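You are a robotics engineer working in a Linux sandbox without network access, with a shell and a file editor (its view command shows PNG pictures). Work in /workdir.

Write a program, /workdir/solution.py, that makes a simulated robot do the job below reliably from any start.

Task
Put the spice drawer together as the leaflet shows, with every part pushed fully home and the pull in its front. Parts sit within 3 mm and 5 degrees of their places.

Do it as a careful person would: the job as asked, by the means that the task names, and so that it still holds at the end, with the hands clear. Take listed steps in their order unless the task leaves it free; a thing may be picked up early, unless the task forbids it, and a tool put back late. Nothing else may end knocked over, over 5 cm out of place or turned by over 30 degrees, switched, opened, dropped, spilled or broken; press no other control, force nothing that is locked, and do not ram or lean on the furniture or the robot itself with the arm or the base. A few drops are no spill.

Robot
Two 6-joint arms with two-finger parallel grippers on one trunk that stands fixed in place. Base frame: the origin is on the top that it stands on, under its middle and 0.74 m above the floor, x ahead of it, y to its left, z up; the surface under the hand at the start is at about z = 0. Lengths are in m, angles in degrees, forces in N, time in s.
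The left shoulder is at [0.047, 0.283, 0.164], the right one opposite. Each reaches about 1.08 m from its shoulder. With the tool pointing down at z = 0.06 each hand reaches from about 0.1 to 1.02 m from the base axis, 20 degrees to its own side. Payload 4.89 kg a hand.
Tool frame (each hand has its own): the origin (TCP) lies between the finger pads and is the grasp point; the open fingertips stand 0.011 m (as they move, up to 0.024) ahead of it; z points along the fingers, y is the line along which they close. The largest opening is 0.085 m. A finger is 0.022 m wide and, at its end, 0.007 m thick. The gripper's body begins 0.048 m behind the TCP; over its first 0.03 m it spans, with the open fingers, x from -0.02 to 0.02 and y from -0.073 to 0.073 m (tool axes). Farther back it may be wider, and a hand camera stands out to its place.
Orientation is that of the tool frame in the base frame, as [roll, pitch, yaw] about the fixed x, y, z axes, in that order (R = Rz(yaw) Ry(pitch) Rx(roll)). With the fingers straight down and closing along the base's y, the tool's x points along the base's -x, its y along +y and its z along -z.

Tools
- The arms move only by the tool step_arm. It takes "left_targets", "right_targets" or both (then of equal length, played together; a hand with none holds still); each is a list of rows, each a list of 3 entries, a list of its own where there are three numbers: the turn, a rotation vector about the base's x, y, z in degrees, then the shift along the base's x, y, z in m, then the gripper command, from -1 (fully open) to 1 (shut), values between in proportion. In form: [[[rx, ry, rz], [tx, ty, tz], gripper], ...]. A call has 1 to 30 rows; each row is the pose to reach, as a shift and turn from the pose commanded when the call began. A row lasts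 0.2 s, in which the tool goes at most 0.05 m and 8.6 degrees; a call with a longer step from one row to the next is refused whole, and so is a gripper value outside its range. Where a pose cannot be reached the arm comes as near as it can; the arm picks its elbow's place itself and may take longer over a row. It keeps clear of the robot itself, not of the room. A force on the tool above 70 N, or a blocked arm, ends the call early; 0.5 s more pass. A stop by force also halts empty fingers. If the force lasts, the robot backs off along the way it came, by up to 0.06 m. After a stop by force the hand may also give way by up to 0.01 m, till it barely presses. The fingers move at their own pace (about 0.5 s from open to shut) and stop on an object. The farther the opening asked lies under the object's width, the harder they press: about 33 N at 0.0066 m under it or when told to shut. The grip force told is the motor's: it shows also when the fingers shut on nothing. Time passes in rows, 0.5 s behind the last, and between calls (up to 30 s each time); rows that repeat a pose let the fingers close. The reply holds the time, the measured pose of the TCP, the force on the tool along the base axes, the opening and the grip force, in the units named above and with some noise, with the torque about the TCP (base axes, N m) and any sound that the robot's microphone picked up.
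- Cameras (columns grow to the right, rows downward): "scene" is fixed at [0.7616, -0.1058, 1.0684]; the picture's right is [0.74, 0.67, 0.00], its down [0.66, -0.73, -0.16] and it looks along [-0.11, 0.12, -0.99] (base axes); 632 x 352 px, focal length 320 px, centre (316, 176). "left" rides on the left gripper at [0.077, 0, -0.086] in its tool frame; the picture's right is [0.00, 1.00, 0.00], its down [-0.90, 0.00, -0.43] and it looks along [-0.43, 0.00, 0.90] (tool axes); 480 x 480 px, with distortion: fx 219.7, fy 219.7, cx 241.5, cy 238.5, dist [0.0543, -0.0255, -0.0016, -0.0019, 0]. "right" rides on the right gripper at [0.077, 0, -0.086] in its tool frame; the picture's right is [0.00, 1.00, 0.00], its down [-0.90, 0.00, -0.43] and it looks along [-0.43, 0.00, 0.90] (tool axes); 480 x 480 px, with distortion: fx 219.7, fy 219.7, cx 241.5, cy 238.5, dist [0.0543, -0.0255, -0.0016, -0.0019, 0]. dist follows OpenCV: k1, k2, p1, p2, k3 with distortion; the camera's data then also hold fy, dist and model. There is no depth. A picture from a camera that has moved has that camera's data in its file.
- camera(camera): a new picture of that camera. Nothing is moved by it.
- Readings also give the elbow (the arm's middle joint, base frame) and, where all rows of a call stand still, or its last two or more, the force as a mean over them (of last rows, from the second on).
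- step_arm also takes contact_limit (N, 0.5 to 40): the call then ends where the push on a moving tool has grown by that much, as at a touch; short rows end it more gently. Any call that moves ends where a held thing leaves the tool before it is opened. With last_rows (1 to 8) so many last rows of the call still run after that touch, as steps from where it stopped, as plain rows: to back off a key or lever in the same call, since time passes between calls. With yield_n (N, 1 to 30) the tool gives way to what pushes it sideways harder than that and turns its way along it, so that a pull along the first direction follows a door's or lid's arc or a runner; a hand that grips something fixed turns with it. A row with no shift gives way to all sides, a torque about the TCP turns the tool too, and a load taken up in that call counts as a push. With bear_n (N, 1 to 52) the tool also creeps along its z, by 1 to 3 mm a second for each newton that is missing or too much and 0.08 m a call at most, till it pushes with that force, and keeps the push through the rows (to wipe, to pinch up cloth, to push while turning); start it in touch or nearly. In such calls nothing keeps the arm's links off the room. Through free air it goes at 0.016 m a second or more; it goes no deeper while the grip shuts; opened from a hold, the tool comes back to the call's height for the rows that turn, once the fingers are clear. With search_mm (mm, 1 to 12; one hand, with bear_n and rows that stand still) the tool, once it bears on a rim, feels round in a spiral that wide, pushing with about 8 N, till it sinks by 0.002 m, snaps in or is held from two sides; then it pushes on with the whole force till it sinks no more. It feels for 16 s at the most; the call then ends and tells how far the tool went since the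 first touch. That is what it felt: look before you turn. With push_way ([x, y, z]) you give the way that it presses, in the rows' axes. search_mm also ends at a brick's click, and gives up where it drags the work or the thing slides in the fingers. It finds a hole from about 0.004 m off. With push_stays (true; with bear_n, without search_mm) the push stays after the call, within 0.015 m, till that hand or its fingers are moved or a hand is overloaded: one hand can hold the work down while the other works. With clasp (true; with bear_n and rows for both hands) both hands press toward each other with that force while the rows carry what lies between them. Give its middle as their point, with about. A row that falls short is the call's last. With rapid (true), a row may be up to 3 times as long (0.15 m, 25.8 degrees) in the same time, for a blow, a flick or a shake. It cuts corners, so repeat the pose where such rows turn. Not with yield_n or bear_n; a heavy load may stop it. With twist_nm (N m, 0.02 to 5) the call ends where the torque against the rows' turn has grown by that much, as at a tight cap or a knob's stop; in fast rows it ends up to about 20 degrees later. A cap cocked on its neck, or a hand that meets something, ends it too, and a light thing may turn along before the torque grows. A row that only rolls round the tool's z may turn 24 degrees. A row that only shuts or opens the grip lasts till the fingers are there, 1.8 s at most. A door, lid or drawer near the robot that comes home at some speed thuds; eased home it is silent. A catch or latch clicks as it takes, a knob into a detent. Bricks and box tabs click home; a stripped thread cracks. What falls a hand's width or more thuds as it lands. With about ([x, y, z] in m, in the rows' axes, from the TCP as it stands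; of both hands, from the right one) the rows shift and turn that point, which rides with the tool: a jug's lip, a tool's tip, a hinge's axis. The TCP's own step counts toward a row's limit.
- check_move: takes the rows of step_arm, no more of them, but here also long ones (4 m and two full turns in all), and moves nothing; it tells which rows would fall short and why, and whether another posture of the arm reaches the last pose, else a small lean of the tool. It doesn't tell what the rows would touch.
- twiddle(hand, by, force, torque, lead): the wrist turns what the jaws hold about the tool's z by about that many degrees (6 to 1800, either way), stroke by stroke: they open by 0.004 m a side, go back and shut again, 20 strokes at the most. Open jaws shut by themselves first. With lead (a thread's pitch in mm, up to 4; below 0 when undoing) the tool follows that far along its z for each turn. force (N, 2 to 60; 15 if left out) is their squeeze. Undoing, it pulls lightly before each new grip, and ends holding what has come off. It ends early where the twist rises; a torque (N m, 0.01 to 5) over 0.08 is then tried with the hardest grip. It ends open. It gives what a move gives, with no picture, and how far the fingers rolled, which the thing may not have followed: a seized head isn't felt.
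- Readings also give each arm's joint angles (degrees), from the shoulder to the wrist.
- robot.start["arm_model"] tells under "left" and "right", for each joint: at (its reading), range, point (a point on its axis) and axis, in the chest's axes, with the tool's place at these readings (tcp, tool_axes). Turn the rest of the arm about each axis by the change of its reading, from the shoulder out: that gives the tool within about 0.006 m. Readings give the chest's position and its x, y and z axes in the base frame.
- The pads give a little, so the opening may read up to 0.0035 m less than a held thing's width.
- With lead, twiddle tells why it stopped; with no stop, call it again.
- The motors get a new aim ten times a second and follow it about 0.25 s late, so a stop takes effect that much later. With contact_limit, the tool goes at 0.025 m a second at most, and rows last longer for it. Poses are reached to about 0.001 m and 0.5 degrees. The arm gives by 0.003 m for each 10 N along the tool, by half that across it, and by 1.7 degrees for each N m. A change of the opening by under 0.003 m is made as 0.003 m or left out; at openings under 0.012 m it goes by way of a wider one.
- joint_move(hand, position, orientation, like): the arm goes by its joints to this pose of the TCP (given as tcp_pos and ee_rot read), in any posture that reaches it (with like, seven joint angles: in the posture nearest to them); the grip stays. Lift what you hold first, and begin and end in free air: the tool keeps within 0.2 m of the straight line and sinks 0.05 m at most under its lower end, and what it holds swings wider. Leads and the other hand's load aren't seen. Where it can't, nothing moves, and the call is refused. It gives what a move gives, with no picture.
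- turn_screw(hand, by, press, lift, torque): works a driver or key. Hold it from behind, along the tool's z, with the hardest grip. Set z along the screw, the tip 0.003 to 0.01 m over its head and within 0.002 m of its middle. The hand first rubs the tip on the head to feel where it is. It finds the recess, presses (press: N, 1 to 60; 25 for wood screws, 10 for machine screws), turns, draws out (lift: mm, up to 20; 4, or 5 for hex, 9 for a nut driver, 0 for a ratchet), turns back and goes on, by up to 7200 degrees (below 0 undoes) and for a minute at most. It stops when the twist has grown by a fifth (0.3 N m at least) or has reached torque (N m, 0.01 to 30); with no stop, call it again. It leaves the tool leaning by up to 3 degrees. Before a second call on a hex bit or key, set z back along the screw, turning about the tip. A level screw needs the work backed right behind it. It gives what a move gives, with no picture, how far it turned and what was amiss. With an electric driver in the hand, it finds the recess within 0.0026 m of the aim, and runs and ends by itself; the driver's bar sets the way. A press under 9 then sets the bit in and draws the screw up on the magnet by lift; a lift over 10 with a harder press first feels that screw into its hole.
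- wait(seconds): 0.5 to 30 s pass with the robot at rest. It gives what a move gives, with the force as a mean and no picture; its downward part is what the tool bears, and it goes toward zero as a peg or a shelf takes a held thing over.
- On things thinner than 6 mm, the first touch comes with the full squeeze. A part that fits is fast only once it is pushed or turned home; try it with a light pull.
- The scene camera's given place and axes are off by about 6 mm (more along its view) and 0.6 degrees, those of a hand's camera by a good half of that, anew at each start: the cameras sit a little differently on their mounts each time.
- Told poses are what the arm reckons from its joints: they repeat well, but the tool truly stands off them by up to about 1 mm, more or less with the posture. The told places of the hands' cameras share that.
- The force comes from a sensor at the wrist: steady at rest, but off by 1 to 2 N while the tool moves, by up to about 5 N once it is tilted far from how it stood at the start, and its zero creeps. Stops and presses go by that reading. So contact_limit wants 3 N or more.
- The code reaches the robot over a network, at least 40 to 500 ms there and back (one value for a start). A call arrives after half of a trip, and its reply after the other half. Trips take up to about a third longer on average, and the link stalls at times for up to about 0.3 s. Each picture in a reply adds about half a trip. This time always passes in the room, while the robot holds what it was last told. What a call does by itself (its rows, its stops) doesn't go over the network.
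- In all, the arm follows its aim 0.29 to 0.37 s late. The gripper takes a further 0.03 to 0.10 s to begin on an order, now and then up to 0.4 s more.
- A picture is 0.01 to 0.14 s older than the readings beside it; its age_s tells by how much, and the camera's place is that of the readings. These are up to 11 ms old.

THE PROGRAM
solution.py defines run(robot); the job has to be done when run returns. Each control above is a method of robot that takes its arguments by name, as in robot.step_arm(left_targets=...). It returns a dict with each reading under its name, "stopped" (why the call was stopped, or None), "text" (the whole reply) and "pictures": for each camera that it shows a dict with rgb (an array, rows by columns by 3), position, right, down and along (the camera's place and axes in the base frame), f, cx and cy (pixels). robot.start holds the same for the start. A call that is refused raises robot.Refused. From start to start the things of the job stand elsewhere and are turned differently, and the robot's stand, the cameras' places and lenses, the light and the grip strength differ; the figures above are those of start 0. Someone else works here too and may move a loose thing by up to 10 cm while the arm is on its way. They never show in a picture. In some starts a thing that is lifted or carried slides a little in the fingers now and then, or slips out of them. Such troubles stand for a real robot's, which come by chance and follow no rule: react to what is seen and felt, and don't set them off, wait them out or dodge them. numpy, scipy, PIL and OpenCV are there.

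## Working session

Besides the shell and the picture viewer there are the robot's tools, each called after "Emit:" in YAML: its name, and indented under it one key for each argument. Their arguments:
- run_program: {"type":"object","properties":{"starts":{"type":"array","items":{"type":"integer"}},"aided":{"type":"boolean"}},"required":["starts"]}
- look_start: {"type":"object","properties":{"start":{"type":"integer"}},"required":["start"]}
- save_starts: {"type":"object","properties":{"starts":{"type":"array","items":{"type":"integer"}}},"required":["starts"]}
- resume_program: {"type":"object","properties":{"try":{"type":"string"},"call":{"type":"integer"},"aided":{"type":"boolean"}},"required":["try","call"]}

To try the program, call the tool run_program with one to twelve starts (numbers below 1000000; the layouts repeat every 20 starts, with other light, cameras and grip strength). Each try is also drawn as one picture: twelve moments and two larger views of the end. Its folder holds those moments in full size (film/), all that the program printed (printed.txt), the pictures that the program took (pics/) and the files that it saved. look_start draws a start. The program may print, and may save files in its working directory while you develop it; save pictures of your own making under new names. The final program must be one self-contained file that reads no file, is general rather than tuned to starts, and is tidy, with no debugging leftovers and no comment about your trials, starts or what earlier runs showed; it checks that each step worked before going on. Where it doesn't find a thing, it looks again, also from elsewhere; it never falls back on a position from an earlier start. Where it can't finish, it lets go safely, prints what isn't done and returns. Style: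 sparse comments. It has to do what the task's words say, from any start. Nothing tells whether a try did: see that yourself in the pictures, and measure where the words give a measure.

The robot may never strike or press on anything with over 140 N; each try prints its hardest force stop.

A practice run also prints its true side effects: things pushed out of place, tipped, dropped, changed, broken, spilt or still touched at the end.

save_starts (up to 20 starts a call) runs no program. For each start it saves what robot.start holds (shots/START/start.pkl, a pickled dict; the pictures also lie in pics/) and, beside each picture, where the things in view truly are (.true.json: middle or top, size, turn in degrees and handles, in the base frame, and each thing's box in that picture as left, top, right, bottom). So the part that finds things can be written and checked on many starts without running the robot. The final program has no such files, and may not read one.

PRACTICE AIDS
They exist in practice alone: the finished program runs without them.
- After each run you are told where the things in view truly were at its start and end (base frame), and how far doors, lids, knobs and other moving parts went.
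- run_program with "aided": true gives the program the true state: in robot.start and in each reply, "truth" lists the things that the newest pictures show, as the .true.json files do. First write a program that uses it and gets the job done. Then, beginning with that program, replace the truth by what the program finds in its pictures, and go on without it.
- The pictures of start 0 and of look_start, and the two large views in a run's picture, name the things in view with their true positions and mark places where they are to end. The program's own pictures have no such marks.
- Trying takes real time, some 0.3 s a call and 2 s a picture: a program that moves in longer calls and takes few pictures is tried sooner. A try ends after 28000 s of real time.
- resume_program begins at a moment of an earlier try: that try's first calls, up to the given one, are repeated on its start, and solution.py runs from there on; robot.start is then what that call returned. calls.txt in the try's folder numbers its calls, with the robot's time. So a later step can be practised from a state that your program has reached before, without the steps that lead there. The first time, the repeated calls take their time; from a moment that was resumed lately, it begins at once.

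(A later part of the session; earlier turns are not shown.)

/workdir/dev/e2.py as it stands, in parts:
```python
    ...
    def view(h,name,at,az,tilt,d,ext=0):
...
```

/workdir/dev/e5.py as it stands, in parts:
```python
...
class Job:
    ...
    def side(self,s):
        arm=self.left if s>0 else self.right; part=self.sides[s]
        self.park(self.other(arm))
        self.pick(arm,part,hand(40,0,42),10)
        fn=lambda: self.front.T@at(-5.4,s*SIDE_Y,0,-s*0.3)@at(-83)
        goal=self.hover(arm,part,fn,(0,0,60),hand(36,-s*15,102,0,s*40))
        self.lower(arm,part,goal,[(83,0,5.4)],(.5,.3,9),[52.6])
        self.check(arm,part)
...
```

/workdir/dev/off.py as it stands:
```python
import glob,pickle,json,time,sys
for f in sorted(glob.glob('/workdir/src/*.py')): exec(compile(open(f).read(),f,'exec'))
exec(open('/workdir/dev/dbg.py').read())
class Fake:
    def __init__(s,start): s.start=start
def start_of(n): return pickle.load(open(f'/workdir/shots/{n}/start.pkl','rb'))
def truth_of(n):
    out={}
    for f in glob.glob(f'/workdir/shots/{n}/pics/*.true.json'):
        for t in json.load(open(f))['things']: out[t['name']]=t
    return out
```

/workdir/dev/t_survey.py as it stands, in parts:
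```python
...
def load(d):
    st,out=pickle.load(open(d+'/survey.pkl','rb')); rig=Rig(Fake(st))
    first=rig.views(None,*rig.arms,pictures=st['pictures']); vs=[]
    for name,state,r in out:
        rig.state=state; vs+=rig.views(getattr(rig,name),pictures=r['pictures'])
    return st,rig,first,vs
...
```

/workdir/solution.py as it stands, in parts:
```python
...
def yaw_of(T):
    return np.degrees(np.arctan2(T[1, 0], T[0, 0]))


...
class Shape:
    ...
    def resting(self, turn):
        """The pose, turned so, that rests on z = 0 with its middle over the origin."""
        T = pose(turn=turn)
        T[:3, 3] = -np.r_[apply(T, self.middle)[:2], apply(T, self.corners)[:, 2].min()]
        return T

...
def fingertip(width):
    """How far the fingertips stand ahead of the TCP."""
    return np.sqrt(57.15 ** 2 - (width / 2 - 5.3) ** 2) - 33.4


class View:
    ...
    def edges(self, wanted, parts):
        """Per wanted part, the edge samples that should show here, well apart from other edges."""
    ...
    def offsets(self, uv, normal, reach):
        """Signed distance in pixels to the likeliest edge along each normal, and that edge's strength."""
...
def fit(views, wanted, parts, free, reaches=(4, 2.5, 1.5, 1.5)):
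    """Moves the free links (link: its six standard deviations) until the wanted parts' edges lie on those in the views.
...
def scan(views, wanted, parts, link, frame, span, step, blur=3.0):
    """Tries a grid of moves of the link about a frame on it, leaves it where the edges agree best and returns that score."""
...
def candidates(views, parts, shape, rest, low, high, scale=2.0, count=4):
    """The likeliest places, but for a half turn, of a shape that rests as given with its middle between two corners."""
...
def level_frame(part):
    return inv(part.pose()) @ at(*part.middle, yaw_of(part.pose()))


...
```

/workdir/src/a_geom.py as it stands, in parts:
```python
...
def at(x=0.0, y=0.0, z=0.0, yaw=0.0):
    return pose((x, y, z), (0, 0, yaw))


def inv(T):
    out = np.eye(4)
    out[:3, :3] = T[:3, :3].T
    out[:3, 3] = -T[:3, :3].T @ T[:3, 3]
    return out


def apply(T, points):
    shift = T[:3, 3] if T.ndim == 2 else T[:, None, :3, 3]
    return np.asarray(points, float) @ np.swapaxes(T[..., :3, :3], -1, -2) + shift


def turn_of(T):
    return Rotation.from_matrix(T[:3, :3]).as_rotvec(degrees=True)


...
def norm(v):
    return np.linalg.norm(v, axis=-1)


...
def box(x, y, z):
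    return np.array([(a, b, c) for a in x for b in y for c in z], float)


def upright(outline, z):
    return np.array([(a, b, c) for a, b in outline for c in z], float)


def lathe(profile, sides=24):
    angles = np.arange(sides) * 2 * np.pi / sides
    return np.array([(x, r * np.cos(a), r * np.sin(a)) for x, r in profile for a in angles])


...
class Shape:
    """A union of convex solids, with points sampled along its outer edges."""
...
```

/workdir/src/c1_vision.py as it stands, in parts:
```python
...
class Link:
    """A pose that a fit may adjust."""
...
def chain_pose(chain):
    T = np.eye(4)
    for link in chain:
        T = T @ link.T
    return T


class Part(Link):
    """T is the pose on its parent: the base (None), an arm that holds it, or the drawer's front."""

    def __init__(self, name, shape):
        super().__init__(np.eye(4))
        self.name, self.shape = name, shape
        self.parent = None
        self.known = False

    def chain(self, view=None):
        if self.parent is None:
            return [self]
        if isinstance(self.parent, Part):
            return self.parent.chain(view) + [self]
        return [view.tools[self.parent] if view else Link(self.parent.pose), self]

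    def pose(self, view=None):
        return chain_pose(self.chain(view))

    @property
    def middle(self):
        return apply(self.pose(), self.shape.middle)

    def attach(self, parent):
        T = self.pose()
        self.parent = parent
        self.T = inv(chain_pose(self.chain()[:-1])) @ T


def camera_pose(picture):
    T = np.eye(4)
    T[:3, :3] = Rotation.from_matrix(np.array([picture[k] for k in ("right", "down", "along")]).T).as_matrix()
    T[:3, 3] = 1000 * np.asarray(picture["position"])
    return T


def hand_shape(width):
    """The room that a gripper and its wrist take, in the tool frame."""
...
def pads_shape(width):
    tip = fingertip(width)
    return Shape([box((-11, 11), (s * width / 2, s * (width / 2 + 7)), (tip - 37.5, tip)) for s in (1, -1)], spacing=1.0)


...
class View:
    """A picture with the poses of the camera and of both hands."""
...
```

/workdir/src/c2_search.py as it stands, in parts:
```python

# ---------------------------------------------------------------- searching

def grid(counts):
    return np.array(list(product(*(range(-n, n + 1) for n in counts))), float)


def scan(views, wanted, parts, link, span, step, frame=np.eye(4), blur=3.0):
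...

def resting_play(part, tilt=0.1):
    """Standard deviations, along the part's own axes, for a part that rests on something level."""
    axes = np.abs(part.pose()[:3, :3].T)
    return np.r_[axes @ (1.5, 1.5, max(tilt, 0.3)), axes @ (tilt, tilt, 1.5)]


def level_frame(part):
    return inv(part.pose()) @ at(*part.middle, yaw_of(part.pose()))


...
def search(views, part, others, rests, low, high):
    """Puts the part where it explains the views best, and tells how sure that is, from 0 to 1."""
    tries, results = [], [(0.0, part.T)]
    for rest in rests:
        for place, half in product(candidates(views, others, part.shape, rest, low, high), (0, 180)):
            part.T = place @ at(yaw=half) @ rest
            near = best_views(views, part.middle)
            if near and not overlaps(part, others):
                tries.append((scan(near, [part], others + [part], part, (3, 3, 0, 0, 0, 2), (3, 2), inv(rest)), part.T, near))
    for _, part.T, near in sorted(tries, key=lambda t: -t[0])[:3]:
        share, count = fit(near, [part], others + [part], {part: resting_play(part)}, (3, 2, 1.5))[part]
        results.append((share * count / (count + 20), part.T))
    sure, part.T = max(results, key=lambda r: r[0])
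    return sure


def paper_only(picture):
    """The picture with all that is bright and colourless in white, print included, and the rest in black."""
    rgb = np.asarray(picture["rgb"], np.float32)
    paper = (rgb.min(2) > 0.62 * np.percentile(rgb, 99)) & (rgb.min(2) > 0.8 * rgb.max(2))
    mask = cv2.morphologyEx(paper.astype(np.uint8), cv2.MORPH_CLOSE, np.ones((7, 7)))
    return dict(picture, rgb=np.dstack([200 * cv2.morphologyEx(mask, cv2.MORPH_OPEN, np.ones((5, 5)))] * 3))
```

```bash
cd /workdir && cat > src/b_kit.py <<'E'


# ---------------------------------------------------------------- the kit

# Parts stand on z = 0 of their own frames, a side with its dovetail at the origin.
# The drawer's frame is that of its front, with x pointing out of the drawer.
BOARD_TOP, RAIL_TOP = 9.0, 18.0
SIDE_Y, SIDE_END, BACK_DADO, CROSS_DADO = 57.1, -170.0, -155.0, -77.0
SLAT_WIDTH, SLAT_Z, FLOOR_Z, HOLE_Z = 48.3, 5.2, 11.0, 32.2


def front_solids():
    solids = [box((-0.7, 9), (-70, 70), (0, 58)), box((-5.1, -0.7), (-3.4, 3.4), (0, 58)),
              box((-9, -5.1), (-3.4, 3.4), (0, 10.5))]
    for s in (1, -1):
        inner = [(-9, s * (SIDE_Y - 3.4)), (-0.7, s * (SIDE_Y - 5.05))]
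        outer = [(-9, s * (SIDE_Y + 3.4)), (-0.7, s * (SIDE_Y + 5.05))]
        solids += [upright(inner + [(-9, s * 3.4), (-0.7, s * 3.4)], (0, 58)),
                   upright(outer + [(-9, s * 70), (-0.7, s * 70)], (0, 58)), upright(inner + outer, (0, 5))]
    return solids


def side_solids(s):
    solids = [box((SIDE_END, -4.4), (0, 5), (0, 52)), upright([(-4.4, -3), (-4.4, 3), (4, 4.6), (4, -4.6)], (5.4, 52))]
    rear = [((SIDE_END, BACK_DADO - 5.4), -5), ((BACK_DADO - 5.4, BACK_DADO + 5.4), -1)]
    upper = [((BACK_DADO + 5.4, CROSS_DADO - 3.4), -5), ((CROSS_DADO - 3.4, CROSS_DADO + 3.4), -2), ((CROSS_DADO + 3.4, -4.4), -5)]
    solids += [box(x, (y, 0), (11.6, 52)) for x, y in rear + upper]
    solids += [box(x, (y, 0), (0, 5)) for x, y in rear + [((BACK_DADO + 5.4, -4.4), -5)]]
    return [p * (1, s, 1) for p in solids]


def notched_solids(half_thick, half_length, height, middle_x, middle_z):
    x = (-half_thick, half_thick)
    return [box(x, (-half_length, -3.45), (0, height)), box(x, (3.45, half_length), (0, height)),
            box(middle_x, (-3.45, 3.45), middle_z)]


BOARD = Shape([box((-170, 170), (-430, 430), (0, BOARD_TOP))], spacing=5.0)
LEAFLET = Shape([np.array([(x, y, z) for x, z in ((96, 2), (-44, 264), (-45, 263)) for y in (-210, 210)], float)], spacing=8.0)
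EASEL = np.array([(foot + (-45 - foot) * z / 264, y, z)
                  for foot, y, z in product((96, -96), np.linspace(-210, 210, 29), np.linspace(0, 264, 20))])
FRONT = Shape(front_solids())
SIDES = {s: Shape(side_solids(s)) for s in (1, -1)}
BACK = Shape(notched_solids(4.9, 55.7, 51.6, (-4.9, 1), (0, 51.6)))
LONG = Shape(notched_solids(2.9, 76, 35.7, (-2.9, 2.9), (0, 18)))
SHORT = Shape(notched_solids(2.9, 54.6, 35.7, (-2.9, 2.9), (18, 35.7)))
SLAT = Shape([np.vstack([box((-24.15, 24.15), (-56.5, 56.5), (1, 4.9)), box((-22.7, 22.7), (-56.5, 56.5), (0, 5.9))])])
PULL = Shape([lathe([(-19, 4.2), (-18, 5), (-7, 5)]), lathe([(-7, 8.5), (-5, 8.5), (-1, 5.6)]), lathe([(-1, 5.6), (3, 6.6)]),
              lathe([(3, 6.6), (6.8, 13), (15.2, 13), (19, 9.3)])], spacing=1.0)
E
python3 - <<'E'
p='/workdir/src/c1_vision.py'
s=open(p).read()
a=s.index('class Part(Link):'); b=s.index('def camera_pose')
s=s[:a]+'''class Part(Link):
    """T is the pose on its parent: the base (None), an arm that holds it, or the drawer's front."""

    def __init__(self, name, shape, thickness=0.0, home=np.eye(4)):
        super().__init__(np.eye(4))
        self.name, self.shape, self.thickness, self.home = name, shape, thickness, home
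        self.parent = None
        self.known = False

    def chain(self, view=None):
        if self.parent is None:
            return [self]
        if isinstance(self.parent, Part):
            return self.parent.chain(view) + [self]
        return [view.tools[self.parent] if view else Link(self.parent.error @ self.parent.pose), self]

    def pose(self, view=None):
        return chain_pose(self.chain(view))

    @property
    def middle(self):
        return apply(self.pose(), self.shape.middle)

    def attach(self, parent):
        T = self.pose()
        self.parent = parent
        self.T = inv(chain_pose(self.chain()[:-1])) @ T

    def play(self, deviations):
        """Six standard deviations along the parent's axes, restated along the part's own."""
        return np.sqrt(np.reshape(deviations, (2, 3)) ** 2 @ self.T[:3, :3] ** 2).ravel()


'''+s[b:]
open(p,'w').write(s)
p='/workdir/src/c2_search.py'
s=open(p).read()
a=s.index('def resting_play'); b=s.index('def level_frame')
s=s[:a]+s[b:]
s=s.replace("resting_play(part)","part.play(RESTING)")
s=s.replace('''searching

''','''searching

RESTING = (1.5, 1.5, 0.2, 0.1, 0.1, 1.5)


''')
open(p,'w').write(s)
E
cat > src/d_arm.py <<'E'


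# ---------------------------------------------------------------- arms

DOWN = pose(turn=(0, 180, 0))
CLEAR_Z = 150.0


class Trouble(Exception):
    """A step did not work out."""


def hand(x=0.0, y=0.0, z=0.0, heading=0.0, lean=0.0):
    """A tool pose with the fingers down, the camera behind it as seen along the heading."""
    return at(x, y, z, heading) @ pose(turn=(lean, 0, 0)) @ DOWN


def from_angles(position, angles):
    T = pose(position)
    T[:3, :3] = Rotation.from_euler("xyz", angles, degrees=True).as_matrix()
    return T


def angles_of(T):
    return Rotation.from_matrix(T[:3, :3]).as_euler("xyz", degrees=True)


def snap(T):
    """The arm takes its aims in whole millimetres and half degrees."""
    return from_angles(np.round(T[:3, 3]), np.round(2 * angles_of(T)) / 2)


def distance(A, B):
    return norm(A[:3, 3] - B[:3, 3]) + norm(turn_of(A @ inv(B)))


def between(A, B, pace, swing):
    shift, turn = B[:3, 3] - A[:3, 3], turn_of(B @ inv(A))
    n = max(1, int(np.ceil(max(norm(shift) / pace, norm(turn) / swing) - 1e-6)))
    shares = np.arange(1, n + 1)[:, None] / n
    return list(pose(A[:3, 3] + shares * shift, shares * turn) @ pose(turn=turn_of(A)))


class Arm:
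    def __init__(self, rig, name):
        self.rig, self.name = rig, name
        self.side = 1 if name == "left" else -1
        self.command = -1.0
        self.aim = self.pose
        self.held = None
        self.foot = 1000 * (np.array(rig.state["arm_model"][name]["point"][0]) + rig.state["chest position"])
        self.error = np.eye(4)
        self.told_mount = inv(self.pose) @ camera_pose(rig.state["pictures"][name])
        self.mount = Link(self.told_mount)

    def read(self, key):
        return self.rig.state[f"{self.name}_{key}"]

    @property
    def pose(self):
        return from_angles(1000 * np.array(self.read("tcp_pos")), self.read("ee_rot"))

    @property
    def width(self):
        return 1000 * self.read("gripper_width")

    @property
    def force(self):
        return np.array(self.read("contact_force"))

    @property
    def torque(self):
        return np.array(self.read("wrist_torque"))

    @property
    def other(self):
        return self.rig.arms[self.side > 0]

    def azimuth(self, wrist):
        way = wrist[:2] - self.foot[:2]
        return np.degrees(np.arctan2(way[1], way[0]) + self.side * np.arcsin(min(134 / norm(way), 1)))

    def posture(self, T):
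        """At this tool pose: how far the arm is stretched, how far its last joint is turned, and its links as capsules."""
        wrist = apply(T, (0, 0, -242))
        ahead, across, up = at(yaw=self.azimuth(wrist))[:3, :3].T
        out, back = self.side * across, np.cross(across, T[:3, 2])
        back /= norm(back)
        shoulder, knuckle = self.foot - 138 * out, wrist + 100 * back
        stretch = norm(knuckle - shoulder)
        lift = np.arctan2((knuckle - shoulder) @ ahead, knuckle[2] - shoulder[2])
        lift -= np.arccos(np.clip((425 ** 2 + stretch ** 2 - 392 ** 2) / (2 * 425 * stretch), -1, 1))
        elbow = shoulder + 425 * (np.sin(lift) * ahead + np.cos(lift) * up)
        links = [(shoulder + 100 * out, shoulder - 20 * out, 60), (shoulder, elbow, 50), (elbow + 131 * out, knuckle + 127 * out, 40),
                 (knuckle + 140 * out, knuckle, 40), (knuckle, wrist, 40), (wrist, apply(T, (0, 0, -70)), 45),
                 (*apply(T, [(0, 0, -110), (75, 0, -110)]), 30)]
        return stretch, np.degrees(np.arctan2(back @ T[:3, 1], back @ T[:3, 0])), links

    def twist(self, T):
        return self.posture(T)[1]

    def strain(self, T, obstacle):
        """How deep the arm would reach into the obstacle's points at this pose; very large if it can't take the pose."""
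        stretch, twist, links = self.posture(T)
        if not 170 < stretch < 805 or abs(twist) > 168:
            return 500.0
        return max(0.0, *(radius - obstacle.query(np.linspace(a, b, 20))[0].min() for a, b, radius in links))

    def play(self, poses, **options):
        """Runs the poses as rows; tells why they were stopped, if they were."""
        base = self.aim
        rows = [[turn_of(T @ inv(base)).tolist(), ((T[:3, 3] - base[:3, 3]) / 1000).tolist(), self.command] for T in poses]
        self.rig.state = self.rig.robot.step_arm(**{self.name + "_targets": rows}, **options)
        stopped = self.rig.state["stopped"]
        self.aim = poses[-1]
        if stopped:
            path = [T for a, b in zip([base] + poses, poses) for T in between(a, b, 0.2, 0.2)]
            self.aim = min(path, key=lambda T: distance(T, self.pose))
        if distance(self.aim, self.pose) > 15 and (stopped or norm(self.force) < 10):
            self.aim = self.pose
        if self.held and self.width < 0.5 * self.held.thickness:
            part = self.let_go()
            part.known = False
            raise Trouble(f"the {part.name} slipped out of the fingers")
        return stopped

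    def go(self, *targets, pace=40.0, rest=0, **options):
        stops = [self.aim] + [snap(T) for T in targets]
        poses = [T for a, b in zip(stops, stops[1:]) for T in between(a, b, pace, 8.0)] + stops[-1:] * rest
        for k in range(0, len(poses), 30):
            stopped = self.play(poses[k:k + 30], **options)
            if stopped:
                return stopped

    def shift(self, shift, **options):
        return self.go(pose(shift) @ self.aim, **options)

    def travel(self, T, rest=2):
        """Backs off clear of the work, goes across, turning the way that the wrist allows, and comes in to T."""
        stops = [T]
        if distance(self.aim, T) > 12:
            up, over = (P @ at(z=max(CLEAR_Z - P[2, 3], 0) / min(P[2, 2], -0.5)) for P in (self.aim, T))
            stops = [up, over, T]
            if abs(self.twist(up) - self.twist(over)) > 110:
                middle = (up[:3, 3] + over[:3, 3]) / 2
                stops.insert(1, hand(*middle, (self.twist(up) + self.twist(over)) / 2 + self.azimuth(middle)))
        if self.go(*stops, rest=rest) or distance(self.pose, T) > 6:
            raise Trouble(f"the {self.name} hand did not get where it should")

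    def set_opening(self, width):
        self.command = float(np.clip(1 - 2 * width / 85, -1, 1))
        self.play([self.aim])

    def grip(self, part):
        self.set_opening(0)
        if abs(self.width - part.thickness) > 3.5:
            raise Trouble(f"the fingers did not close on the {part.name}")
        self.held = part
        part.attach(self)

    def let_go(self):
        part, self.held = self.held, None
        part.attach(None)
        return part


class Rig:
    def __init__(self, robot):
        self.robot, self.state = robot, robot.start
        self.arms = [Arm(self, "left"), Arm(self, "right")]

    def views(self, *cameras, pictures=None):
        """Views from the given hands' cameras; None stands for the scene camera."""
        tools = {arm: Link(arm.pose) for arm in self.arms}
        hands = {arm: hand_shape(arm.width) for arm in self.arms}
        views = []
        for arm in cameras:
            name = arm.name if arm else "scene"
            picture = (pictures or self.robot.camera(camera=name)["pictures"])[name]
            if arm:
                tools[arm].T = camera_pose(picture) @ inv(arm.told_mount)
            views.append(View(picture, arm, tools, hands))
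        return views
E
cat > dev/t_post.py <<'E'
__name__='x'
exec(open('/workdir/dev/t_survey.py').read())
st,out=pickle.load(open('runs/012_start6/survey.pkl','rb')); rig=Rig(Fake(st))
for name,state,r in out:
    rig.state=state; a=rig.arms[name=='right']; s,t,l=a.posture(a.pose)
    print(name,round(s),round(t,1),a.read('joint angles')[6],l[1][1]-1000*np.array(a.read('elbow')))
E
python3 dev/t_post.py
```

```text
left 277 159.9 160.0 [ -57.19 -117.23   -0.35]
left 300 59.7 59.7 [ -36.02 -125.3     0.02]
left 292 67.6 67.6 [ -45.92 -122.91   -0.28]
left 467 -12.1 -12.1 [ -72.67 -108.88    0.07]
right 524 -55.5 55.4 [-21.9  128.96  -0.03]
right 582 30.5 -30.5 [-29.95 127.59  -0.43]
right 558 29.3 -29.4 [-40.84 124.35  -0.11]
right 496 102.2 -102.2 [-68.23 111.24  -0.22]
```

```bash
cd /workdir && cat > src/e_scene.py <<'E'


# ---------------------------------------------------------------- keeping track of the parts

STEADY = (0.5, 0.5, 0.5, 0.06, 0.06, 0.06)
HELD = (1.5, 0.4, 1.5, 0.3, 1.5, 0.3)
SEATED = (0.5, 0.8, 0.1, 0.2, 0.1, 0.8)


def recognised(met, parts, least):
    share, count = np.array([met[part] for part in parts]).T
    return count.sum() > 25 and share @ count / count.sum() > least and (share[count > 60] > least - 0.2).all()


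class Bench:
    """Where the board, the leaflet and the parts are, and the looking that finds it out."""

    def __init__(self, robot):
        self.rig = Rig(robot)
        self.arms = self.rig.arms
        self.board, self.leaflet = Part("board", BOARD), Part("leaflet", LEAFLET)
        self.front = Part("front", FRONT, 18)
        self.sides = {s: Part(f"{name} side", SIDES[s], 10, at(-5, s * SIDE_Y)) for s, name in ((1, "right"), (-1, "left"))}
        self.slats = [Part(f"{name} slat", SLAT, 48, at(-9 - (k + 0.5) * SLAT_WIDTH, 0, SLAT_Z))
                      for k, name in enumerate(("first", "second", "third"))]
        self.back = Part("back", BACK, 10, at(BACK_DADO - 5))
        self.long = Part("long divider", LONG, 6, at(CROSS_DADO - 5, 0, FLOOR_Z, 90))
        self.short = Part("short divider", SHORT, 6, at(CROSS_DADO - 5, 0, FLOOR_Z))
        self.pull = Part("pull", PULL, 26, at(16, 0, HOLE_Z))
        self.parts = [self.front, *self.sides.values(), *self.slats, self.back, self.long, self.short, self.pull]
        self.easel = None

    @property
    def known(self):
        return [part for part in self.parts if part.known]

    @property
    def drawer(self):
        return [self.front] + [part for part in self.parts if part.parent is self.front]

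    def park(self, arm):
        place = hand(520, 220 * arm.side, 480)
        if distance(arm.aim, place) > 5:
            arm.travel(place, rest=0)

    def survey(self):
        """Finds the board and the leaflet, calibrates the hands' cameras and finds the parts."""
        pictures = self.rig.state["pictures"]
        views = self.rig.views(None, *self.arms, pictures=pictures)
        for arm in self.arms:
            pads = Part("pads", pads_shape(arm.width))
            pads.parent = arm
            bare = View(pictures[arm.name], arm, views[0].tools, {})
            scan([bare], [pads], [pads], arm.mount, (12, 12, 12, 0, 0, 0), (3, 1), blur=4)
        place = candidates(views, [], BOARD, np.eye(4), np.array([200, -400]), np.array([900, 400]), 8.0, 1)[0]
        self.board.T = place @ at(yaw=180 * (place[0, 0] < 0))
        self.leaflet.T = self.board.T @ at(-340)
        papers = self.rig.views(None, *self.arms, pictures={name: paper_only(p) for name, p in pictures.items()})
        scan(papers, [self.leaflet], [self.leaflet], self.leaflet, (84, 204, 0, 0, 0, 28), (12, 4), blur=5)
        self.easel = cKDTree(apply(self.leaflet.T, EASEL))

        views = self.tour()
        scan(views, [self.board], [self.board], self.board, (15, 15, 0, 0, 0, 3), (3, 1), blur=4)
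        free = {self.board: (5, 5, 0.3, 0.05, 0.05, 1)}
        free.update({arm.mount: (2, 2, 2, 0.5, 0.5, 0.5) for arm in self.arms})
        free.update({view.tools[view.arm]: STEADY for view in views})
        met = fit(views, [self.board], [self.board], free, (6, 5, 4, 4, 2.5, 2.5, 1.5, 1.5))
        if not recognised(met, [self.board], 0.5):
            raise Trouble("the kit's board was not found")
        corners = apply(self.board.T, BOARD.corners)[:, :2]
        for part in sorted(self.parts, key=lambda part: -norm(part.shape.high - part.shape.low)):
            laid_out = at(z=RAIL_TOP if part.shape is SLAT else BOARD_TOP) @ part.shape.resting((0, 0, 0))
            part.known = search(views, part, self.known, [laid_out], corners.min(0), corners.max(0)) > 0.6
        free.update({part: part.play(RESTING) for part in self.known})
        fit(views, self.known + [self.board], self.known + [self.board], free, (2.5, 1.5, 1.5))

    def tour(self):
        """Views of the whole board; a hand leans where its arm would else touch the leaflet."""
        views = []
        for arm in self.arms:
            s = arm.side
            self.park(arm.other)
            for T in (hand(0, 250 * s, 175, 90 * s), hand(-10, 250 * s, 175), hand(10, 70 * s, 150, 0, -30 * s), hand(0, 130 * s, 175, -90 * s)):
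                leaning = [self.board.T @ pose((0, 290 * s, 0), (lean * s, 0, 0)) @ at(y=-290 * s) @ T for lean in (0, 10, 20)]
                T = min(leaning, key=lambda T: max(arm.strain(T, self.easel), 5))
                if arm.strain(T, self.easel) < 100:
                    arm.travel(T, rest=3)
                    views += self.rig.views(arm)
        return views

    def refine(self, views, wanted):
        free = {link: STEADY for link in views[0].tools.values()}
        for part in wanted:
            free[part] = part.play(RESTING if part.parent is None else SEATED if part.parent is self.front else HELD)
        met = fit(views, wanted, self.known, free, (5, 4, 2.5, 1.5, 1.5))
        for view in views:
            view.arm.error = view.tools[view.arm].T @ inv(view.arm.pose)
        return met

    def look_at_loose(self, arm, part):
        views = self.rig.views(arm)
        scan(views, [part], self.known, part, (15, 15, 0, 0, 0, 9), (3, 3), level_frame(part))
        part.known = recognised(self.refine(views, [part]), [part], 0.6)

    def look_at_drawer(self, new=None, span=None):
        """Both hands look at the drawer, at what one of them holds, and for a newly set part within a span of its place."""
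        views = self.rig.views(*self.arms)
        self.front.T = at(*self.front.T[:2, 3], BOARD_TOP, yaw_of(self.front.T))
        for part in self.drawer[1:]:
            place = part.home if part in self.sides.values() else part.T
            part.T = at(*place[:2, 3], part.home[2, 3], yaw_of(part.T))
        held = [arm.held for arm in self.arms if arm.held]
        for part in held:
            scan(views, [part], self.known, part, (12, 0, 12, 0, 18, 0), (3, 3), inv(part.T) @ at(z=8))
        middle = at(-60 * (len(self.drawer) > 1))
        scan(views, [p for p in self.drawer if p is not new], self.known, self.front, (18, 12, 0, 0, 0, 6), (3, 1.5), middle)
        if new:
            scan(views, [new], self.known, new, span, (3, 3), at(*new.shape.middle))
        met = self.refine(views, self.drawer + held)
        if not recognised(met, [p for p in self.drawer if p is not new and p.shape is not SLAT], 0.55):
            raise Trouble("the drawer is not as it was")
        for part in held + [new] * bool(new):
            if not recognised(met, [part], 0.45):
                raise Trouble(f"the {part.name} is not where it should be")
E
cat > src/f_job.py <<'E'


# ---------------------------------------------------------------- the job

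TOE_OUT = 0.3
FINGER = 7.5
NUDGES = [(0, 0), (0, 0), (0, 0.6), (0, -0.6), (-0.6, 0), (0.6, 0), (-0.6, 0.6), (0.6, -0.6), (-0.6, -0.6), (0.6, 0.6)]


class Job(Bench):
    def grasp(self, part, arm):
        """The tool's pose on the part."""
        across = -90 * arm.side
        if part.shape is SLAT:
            return hand(0, 0, fingertip(48) - 2, across)
        return {self.front: hand(0, 0, 48, across), self.back: hand(0, 0, 40, across), self.long: hand(0, 0, 32, -90),
                self.short: hand(0, 20 * arm.side, 32, across), self.pull: hand(11, 0, fingertip(26) - 7)}.get(part, hand(-43, 0, 42))

    def choose_arm(self, part):
        """The arm that takes the part most easily; a part that is alike both ways round may be taken as turned."""
        options = []
        for arm, half in product(self.arms, (0, 180) if part.shape in (SLAT, LONG, SHORT) else (0,)):
            place = part.T @ at(yaw=half)
            T = place @ self.grasp(part, arm)
            aside = arm.side * apply(inv(self.board.T), part.middle)[1]
            options.append((10 * max(arm.strain(T, self.easel), 8) + 0.3 * (abs(arm.twist(T)) - aside), arm, place))
        _, arm, part.T = min(options, key=lambda option: option[0])
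        return arm

    def pick(self, part):
        arm = self.choose_arm(part)
        grasp = self.grasp(part, arm)
        self.park(arm.other)
        arm.set_opening(part.thickness + 24)
        arm.travel(at(z=55) @ part.T @ grasp, rest=3)
        self.look_at_loose(arm, part)
        if not part.known:
            raise Trouble(f"the {part.name} is no longer where it was")
        T = inv(arm.error) @ part.T @ grasp
        arm.go(at(z=45) @ T)
        if arm.go(T, pace=5, rest=1, contact_limit=6):
            raise Trouble(f"the fingers met something beside the {part.name}")
        arm.grip(part)
        arm.shift((0, 0, 16), pace=8)

    def release(self, arm):
        part = arm.let_go()
        arm.set_opening(part.thickness + 10)
        part.attach(self.front)

    def present(self, part, place, watch):
        """Holds the part at the place while the other hand looks on, leaning in from its own side."""
        arm, helper = part.parent, part.parent.other
        self.park(helper)
        arm.travel(place @ inv(part.T), rest=0)
        if helper.width > 3:
            helper.set_opening(0)
        x, y, aside, z, lean = watch
        helper.travel(self.front.T @ hand(x, y + aside * helper.side, z, 0, -lean * helper.side), rest=3)
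        self.look_at_drawer()

    def line_up(self, part, goal, keys, slack):
        """Of the aims that the arm can take, the one that brings the part's key points nearest to their goal."""
        arm = part.parent
        near, steps, options = snap(inv(arm.error) @ goal @ inv(part.T)), grid((1, 1, 1)), []
        for turn in steps:
            T = from_angles(near[:3, 3], angles_of(near) + 0.5 * turn)
            off = inv(goal) @ arm.error @ T @ part.T
            miss = apply(off, keys) - keys + (steps @ goal[:3, :3])[:, None]
            cost = ((miss / slack) ** 2).sum(2).mean(1) + (norm(turn_of(off)) / 1.2) ** 2
            options.append((cost.min(), pose(steps[cost.argmin()]) @ T))
        return min(options, key=lambda option: option[0])[1]

    def across(self, x, z):
        """The frame midway between like points of the two sides."""
        a, b = (apply(self.sides[s].pose(), (x, 0, z)) for s in (1, -1))
        return at(*(a + b) / 2, np.degrees(np.arctan2(*(a - b)[1::-1])) - 90)

    def lower(self, part, goal, keys, slack, rims, watch):
        """Slides the part down to its goal, feeling at each rim (a height above the goal) whether it has caught."""
        arm = part.parent
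        self.present(part, goal() @ at(z=rims[0] + 15), watch)
        rim = rims[0]
        for nudge in NUDGES:
            line = self.line_up(part, goal() @ at(*nudge), np.array(keys), np.array(slack))
            line[2, 3] = (inv(arm.error) @ goal() @ inv(part.T))[2, 3]
            arm.go(at(z=rim + 2) @ line, pace=4, rest=3)
            force, torque = arm.force, arm.torque
            for z in [r - 3 for r in rims if r <= rim] + [3]:
                rim = min(r for r in rims if r > z)
                stopped = arm.go(at(z=z) @ line, pace=4, rest=3, contact_limit=5)
                if stopped or (arm.force - force)[2] > 2.2 or norm((arm.torque - torque)[:2]) > 0.12:
                    break
            else:
                arm.go(at(z=-2) @ line, pace=2, rest=1)
                arm.go(line)
                self.release(arm)
                arm.shift((0, 0, 60), pace=20, rest=2)
                return self.confirm(part, (3, 3, 6, 0, 0, 0))
            arm.go(at(z=rim + 5) @ line, pace=8, rest=2)
            self.look_at_drawer()
        raise Trouble(f"the {part.name} does not go in")

    def confirm(self, part, span):
        self.look_at_drawer(part, span)
        off = inv(part.home) @ part.T
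        if norm(apply(off, part.shape.middle) - part.shape.middle) > 2.8 or norm(turn_of(off)) > 3:
            raise Trouble(f"the {part.name} is not home")

    def fit_side(self, part):
        s = np.sign(part.home[1, 3])
        self.lower(part, lambda: self.front.T @ part.home @ at(-0.4, 0, 0, -s * TOE_OUT), [(0, 0, 5.4)], (0.5, 0.3, 9), [52.6],
                   (36, s * SIDE_Y, 72, 108, 40))

    def square_sides(self):
        """The sides swivel in their dovetails; sets them to stand just wide enough for the slats and the back."""
        for _ in range(4):
            off = {s: -s * yaw_of(side.T) - TOE_OUT for s, side in self.sides.items()}
            if max(map(abs, off.values())) < 0.45 and -0.4 < sum(off.values()) < 0.6:
                return
            s = max(off, key=lambda s: abs(off[s]))
            arm = self.arms[s < 0]
            self.park(arm.other)
            arm.set_opening(26)
            T = self.front.T @ self.sides[s].home @ at(yaw=-s * TOE_OUT) @ hand(-125, 0, 56)
            arm.travel(at(z=40) @ T)
            arm.go(inv(arm.error) @ T, pace=5, contact_limit=6)
            arm.set_opening(0)
            arm.set_opening(26)
            arm.shift((0, 0, 70), pace=20)
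            self.sides[s].T = self.sides[s].home @ at(yaw=-s * TOE_OUT)
            arm.other.set_opening(0)
            arm.other.travel(self.front.T @ hand(15, -s * 75, 130, 0, s * 30), rest=3)
            self.look_at_drawer()

    def fit_slat(self, part):
        arm = part.parent
        corners = np.array([(SLAT_WIDTH / 2, y, 3) for y in (56, -56)])
        mouth = lambda: self.across(SIDE_END, SLAT_Z)
        self.present(part, mouth() @ at(-36, 0, 10), (-110, 0, 101, 100, 35))
        nudges = iter([(0, 0), (0, 0), (0, 0.8), (0, -0.8), (0.8, 0), (-0.8, 0)])
        for _ in range(9):
            depth = apply(inv(mouth()) @ part.pose(), corners)[:, 0].min()
            if depth > 20:
                self.release(arm)
                return self.push_slat(arm, part)
            if depth < 2.5:
                nudge = next(nudges, (0, 0))
            for aim in (-4, 7) if depth < 2.5 else (28,):
                goal = mouth() @ at(aim - SLAT_WIDTH / 2, *nudge)
                arm.go(self.line_up(part, goal, corners, np.array((3, 0.5, 0.5))), pace=3, rest=2, contact_limit=6)
            self.look_at_drawer()
        raise Trouble(f"the {part.name} does not go into the grooves")

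    def push_slat(self, arm, part):
        """Pushes a slat that lies in the grooves on with the shut fingers, until it takes the drawer along a little."""
        for _ in range(3):
            finger = lambda x, z: inv(arm.error) @ self.front.T @ hand(x - SLAT_WIDTH / 2 - FINGER, 0, fingertip(0) + z, -90 * arm.side)
            start, end = part.T[0, 3] - 6, part.home[0, 3] + 2.5
            arm.go(at(z=16) @ arm.aim, finger(start, 20), pace=20)
            arm.set_opening(0)
            if not arm.go(finger(start, 3.5), pace=5, contact_limit=5):
                arm.go(finger(end, 3.5), pace=5, rest=1, contact_limit=8)
            arm.go(arm.aim @ at(y=5 * arm.side), finger(min(end - 6, -90), 90), pace=20, rest=2)
            part.T = part.home
            self.look_at_drawer(part, (21, 0, 0, 0, 0, 0))
            if part.T[0, 3] > part.home[0, 3] - 1:
                return
        raise Trouble(f"the {part.name} is not home")

    def fit_back(self, part):
        self.lower(part, lambda: self.across(BACK_DADO, 0), [(0, 55, 0), (0, -55, 0)], (0.3, 0.6, 9), [52], (-45, 0, 101, 110, 35))

    def fit_long(self, part):
        def goal():
            a, b = apply(self.back.pose(), (1, 0, FLOOR_Z)), apply(self.front.T, (-5.1, 0, FLOOR_Z))
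            T = at(*(a + b) / 2, np.degrees(np.arctan2(*(a - b)[1::-1])) - 90)
            return T @ at(y=np.clip((inv(T) @ self.across(CROSS_DADO, FLOOR_Z))[1, 3], -0.4, 0.4))
        self.lower(part, goal, [(0, 75, 0), (0, -75, 0)], (0.3, 0.5, 9), [47, 40.6], (-5, 0, 80, 115, 40))

    def fit_short(self, part):
        def goal():
            T = self.across(CROSS_DADO, FLOOR_Z)
            return T @ at(*np.clip(0.6 * (inv(T) @ self.long.pose())[:2, 3], -0.5, 0.5))
        self.lower(part, goal, [(0, 54, 0), (0, -54, 0)], (0.3, 0.3, 9), [41, 18], (35, 0, 101, 110, 35))

    def install(self, part):
        if part.shape is SLAT or part is self.back:
            self.square_sides()
        self.pick(part)
        fitting = {SLAT: self.fit_slat, BACK: self.fit_back, LONG: self.fit_long, SHORT: self.fit_short, PULL: self.fit_pull}
        fitting.get(part.shape, self.fit_side)(part)
E
cat > dev/dbg.py <<'E'

import pickle, traceback, os
np.set_printoptions(precision=2,suppress=True,linewidth=200)
def p6(T): return np.r_[T[:3,3],turn_of(T)]
def overlay(view,parts,name,scale=2,hands=False):
    im=cv2.resize(view.rgb[:,:,::-1],None,fx=scale,fy=scale,interpolation=cv2.INTER_CUBIC)
    for part,i,uv,normal in view.edges(parts,parts):
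        e,s=view.offsets(uv,normal,1.5)
        for p,a,b in zip(uv,e,s):
            q=(p+0.5)*scale-0.5
            cv2.circle(im,(int(round(q[0])),int(round(q[1]))),1,(0,255,0) if abs(a)<0.8 and b>5 else (0,0,255),-1)
    cv2.imwrite(name+'.jpg',im)
def job_state(j):
    return dict(arms=[(a.told_mount,a.mount.T,a.command,a.aim,a.error,a.foot,getattr(a.held,'name',None)) for a in j.arms],
        parts=[(p.T,p.known,getattr(p.parent,'name',None)) for p in j.parts],board=j.board.T,leaflet=j.leaflet.T,
        extra={k:v for k,v in vars(j).items() if k in ('site','stands')},state={k:v for k,v in j.rig.state.items() if k not in('pictures','truth')})
def set_state(j,d):
    by={x.name:x for x in j.parts+j.arms}
    for a,m in zip(j.arms,d['arms']):
        a.told_mount,a.mount.T,a.command,a.aim,a.error,a.foot=m[:6]; a.held=by.get(m[6])
    for p,(T,k,par) in zip(j.parts,d['parts']): p.T,p.known,p.parent=T,k,by.get(par)
    j.board.T,j.leaflet.T=d['board'],d['leaflet']; j.easel=cKDTree(apply(j.leaflet.T,EASEL)); vars(j).update(d['extra'])
class Fake:
    def __init__(s,start): s.start=start
def blank_job():
    return Job(Fake(pickle.load(open('/workdir/shots/0/start.pkl','rb'))))
def extra(rig): return [l[:150] for l in rig.state['text'].split('\n') if not l.startswith(('left_','right_','chest','clock')) and 'joints allow' not in l]
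E
cat > dev/hooks.py <<'E'

LOG=open('log.txt','w'); CALLS=[0]; JOB=[None]; NV=[0]
def log(*a,show=False):
    j=JOB[0]; line='%4d %5.0f '%(CALLS[0],j.rig.state['clock'] if j else 0)+' '.join(map(str,a))
    LOG.write(line+'\n'); LOG.flush()
    if show: print(line)
class Counting:
    def __init__(s,r): s.r=r; s.start=r.start; s.Refused=r.Refused; s.shots={}
    def __getattr__(s,k):
        f=getattr(s.r,k)
        def g(**kw):
            CALLS[0]+=1; out=f(**kw)
            if k=='camera': s.shots[kw['camera']]=out['pictures'][kw['camera']]
            return out
        return g
def hook(cls,name):
    def deco(f):
        old=getattr(cls,name); setattr(cls,name,lambda self,*a,**k:f(old,self,*a,**k))
    return deco
@hook(Arm,'play')
def _(old,a,poses,**o):
    try: return old(a,poses,**o)
    finally:
        j=JOB[0]; s=''
        if a.held and j: s=' part '+str(p6(inv(j.front.T@a.held.home)@a.held.pose()))
        log('  ',a.name[0],len(poses),o or '','at',a.pose[:3,3],'lag',a.pose[:3,3]-a.aim[:3,3],'F',a.force,'M',a.torque,'w %.1f'%a.width,s,*extra(a.rig))
@hook(Rig,'views')
def _(old,rig,*c,**k):
    vs=old(rig,*c,**k); j=JOB[0]
    if j and j.easel is not None:
        NV[0]+=1
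        pickle.dump((job_state(j),{v.arm.name if v.arm else 'scene':rig.robot.shots.get(v.arm.name if v.arm else 'scene') for v in vs}),open('v%03d.pkl'%NV[0],'wb'))
    return vs
@hook(Bench,'refine')
def _(old,j,views,wanted,*a,**k):
    met=old(j,views,wanted,*a,**k)
    for v in views: overlay(v,j.known,'v%03d_%s'%(NV[0],v.arm.name))
    log('look',NV[0],' | '.join('%s %.2f/%d'%(p.name,*q) for p,q in met.items()))
    for p in wanted:
        log('      ',p.name,p6(inv(j.board.T)@p.T) if p.parent is None else p6(inv(p.home)@p.T) if p.parent is j.front else ('in hand',p6(p.T@j.grasp(p,p.parent))))
    return met
_search=search
def search(views,part,*a,**k):
    r=_search(views,part,*a,**k); log('search',part.name,'%.2f'%r,p6(inv(JOB[0].board.T)@part.T)); return r
_init=Trouble.__init__
def _t(self,*a): _init(self,*a); log('TROUBLE',*a,show=True)
Trouble.__init__=_t
def save(j,name):
    pickle.dump(job_state(j),open(name+'.pkl','wb')); log('SAVED',name)
@hook(Job,'install')
def _(old,j,part):
    save(j,'s%03d'%CALLS[0]); log('INSTALL',part.name); old(j,part)
def make_job(robot,resume=None):
    robot=Counting(robot)
    if resume:
        j=blank_job(); set_state(j,pickle.load(open(resume,'rb'))); j.rig.robot=robot; j.rig.state=robot.start
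        CALLS[0]=int(resume[-7:-4])
    else: j=Job(robot)
    JOB[0]=j; return j
E
cat > dev/e6.py <<'E'

def fit_pull(j,part):
    arm=part.parent
    j.present(part,j.front.T@at(40,0,HOLE_Z),(125,0,75,85,40))
    save(j,'s%03d'%CALLS[0])
    keys=np.array([(-19.,0,0)])
    for d in (-2,1,3,5,8,12):
        arm.go(j.line_up(part,j.front.T@at(28-d,0,HOLE_Z),keys,np.array((3,.3,.3))),pace=2,rest=3)
    j.look_at_drawer()
Job.fit_pull=fit_pull
def run(robot):
    j=make_job(robot,RESUME)
    if not RESUME: j.survey(); log('board',p6(j.board.T),'leaflet',p6(j.leaflet.T),[p6(inv(a.told_mount)@a.mount.T) for a in j.arms])
    for p in j.parts[1:]:
        if p.parent is not j.front: j.install(p)
RESUME=None
E
cat > dev/off.py <<'E'
import glob,pickle,json,time,sys
for f in sorted(glob.glob('/workdir/src/*.py')): exec(compile(open(f).read(),f,'exec'))
exec(open('/workdir/dev/dbg.py').read())
def start_of(n): return pickle.load(open(f'/workdir/shots/{n}/start.pkl','rb'))
def truth_of(n):
    out={}
    for f in glob.glob(f'/workdir/shots/{n}/pics/*.true.json'):
        for t in json.load(open(f))['things']: out[t['name']]=t
    return out
def load_view(path):
    d,pics=pickle.load(open(path,'rb')); j=blank_job(); set_state(j,d); j.rig.state=d['state']
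    class R:
        def camera(s,camera): return {'pictures':pics}
    j.rig.robot=R(); j.pics=pics
    return j
E
cat src/*.py dev/dbg.py dev/hooks.py dev/e6.py > solution.py; python3 -m pyflakes solution.py 2>&1 | head
```

```text
python3.13: No module named pyflakes
```

Emit:
run_program:
  starts: [2]
  aided: true

```text
start 2: the program crashed; ended at 173 s after 85 calls; force stops 0; side effects: drawer slat is still touched; picture: runs/013_start2/film.png
truly, at the start (base frame, m): left drawer side middle [0.521, -0.165, 0.035], turned 90.0 degrees; right drawer side middle [0.521, 0.155, 0.035], turned 90.0 degrees; cedar bottom slat middle [0.455, -0.305, 0.021], turned 93.0 degrees; cedar bottom slat middle [0.54, -0.305, 0.021], turned 88.0 degrees; cedar bottom slat middle [0.625, -0.305, 0.021], turned 92.0 degrees; ash drawer back middle [0.44, 0.285, 0.035], turned 90.0 degrees; long cherry divider middle [0.5, 0.295, 0.027], turned 90.0 degrees; short cherry divider middle [0.56, 0.285, 0.027], turned 90.0 degrees; turned beech pull middle [0.649, 0.251, 0.022], turned 90.0 degrees; walnut drawer front middle [0.614, -0.005, 0.038], turned 90.0 degrees; spice drawer kit board middle [0.55, -0.005, 0.011], turned 90.0 degrees; spice drawer leaflet middle [0.203, -0.023, 0.133], turned 90.0 degrees
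truly, at the end (base frame, m): left drawer side middle [0.533, 0.052, 0.035], turned -90.0 degrees; right drawer side middle [0.534, -0.063, 0.035], turned -90.0 degrees; cedar bottom slat middle [0.455, -0.305, 0.021], turned 93.0 degrees; cedar bottom slat middle [0.423, -0.006, 0.019], turned -90.0 degrees; cedar bottom slat middle [0.625, -0.305, 0.021], turned 92.0 degrees; ash drawer back middle [0.44, 0.285, 0.035], turned 90.0 degrees; long cherry divider middle [0.5, 0.295, 0.027], turned 90.0 degrees; short cherry divider middle [0.56, 0.285, 0.027], turned 90.0 degrees; turned beech pull middle [0.649, 0.251, 0.022], turned 91.0 degrees; spice drawer kit board middle [0.55, -0.005, 0.011], turned 90.0 degrees; walnut drawer front middle [0.63, -0.005, 0.038], turned 90.0 degrees; spice drawer leaflet middle [0.203, -0.023, 0.133], turned 90.0 degrees
  85   173 TROUBLE the drawer is not as it was
Traceback (most recent call last):
  File "solution.py", line 1118, in run
    if p.parent is not j.front: j.install(p)
                                ~~~~~~~~~^^^
  File "solution.py", line 1062, in <lambda>
    old=getattr(cls,name); setattr(cls,name,lambda self,*a,**k:f(old,self,*a,**k))
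                                                               ~^^^^^^^^^^^^^^^^^
  File "solution.py", line 1096, in _
    save(j,'s%03d'%CALLS[0]); log('INSTALL',part.name); old(j,part)
                                                        ~~~^^^^^^^^
  File "solution.py", line 1017, in install
    fitting.get(part.shape, self.fit_side)(part)
    ~~~~~~~~~~~~~~~~~~~~~~~~~~~~~~~~~~~~~~^^^^^^
  File "solution.py", line 977, in fit_slat
    self.look_at_drawer()
    ~~~~~~~~~~~~~~~~~~~^^
  File "solution.py", line 822, in look_at_drawer
    raise Trouble("the drawer is not as it was")
<run_path>.Trouble: the drawer is not as it was
```

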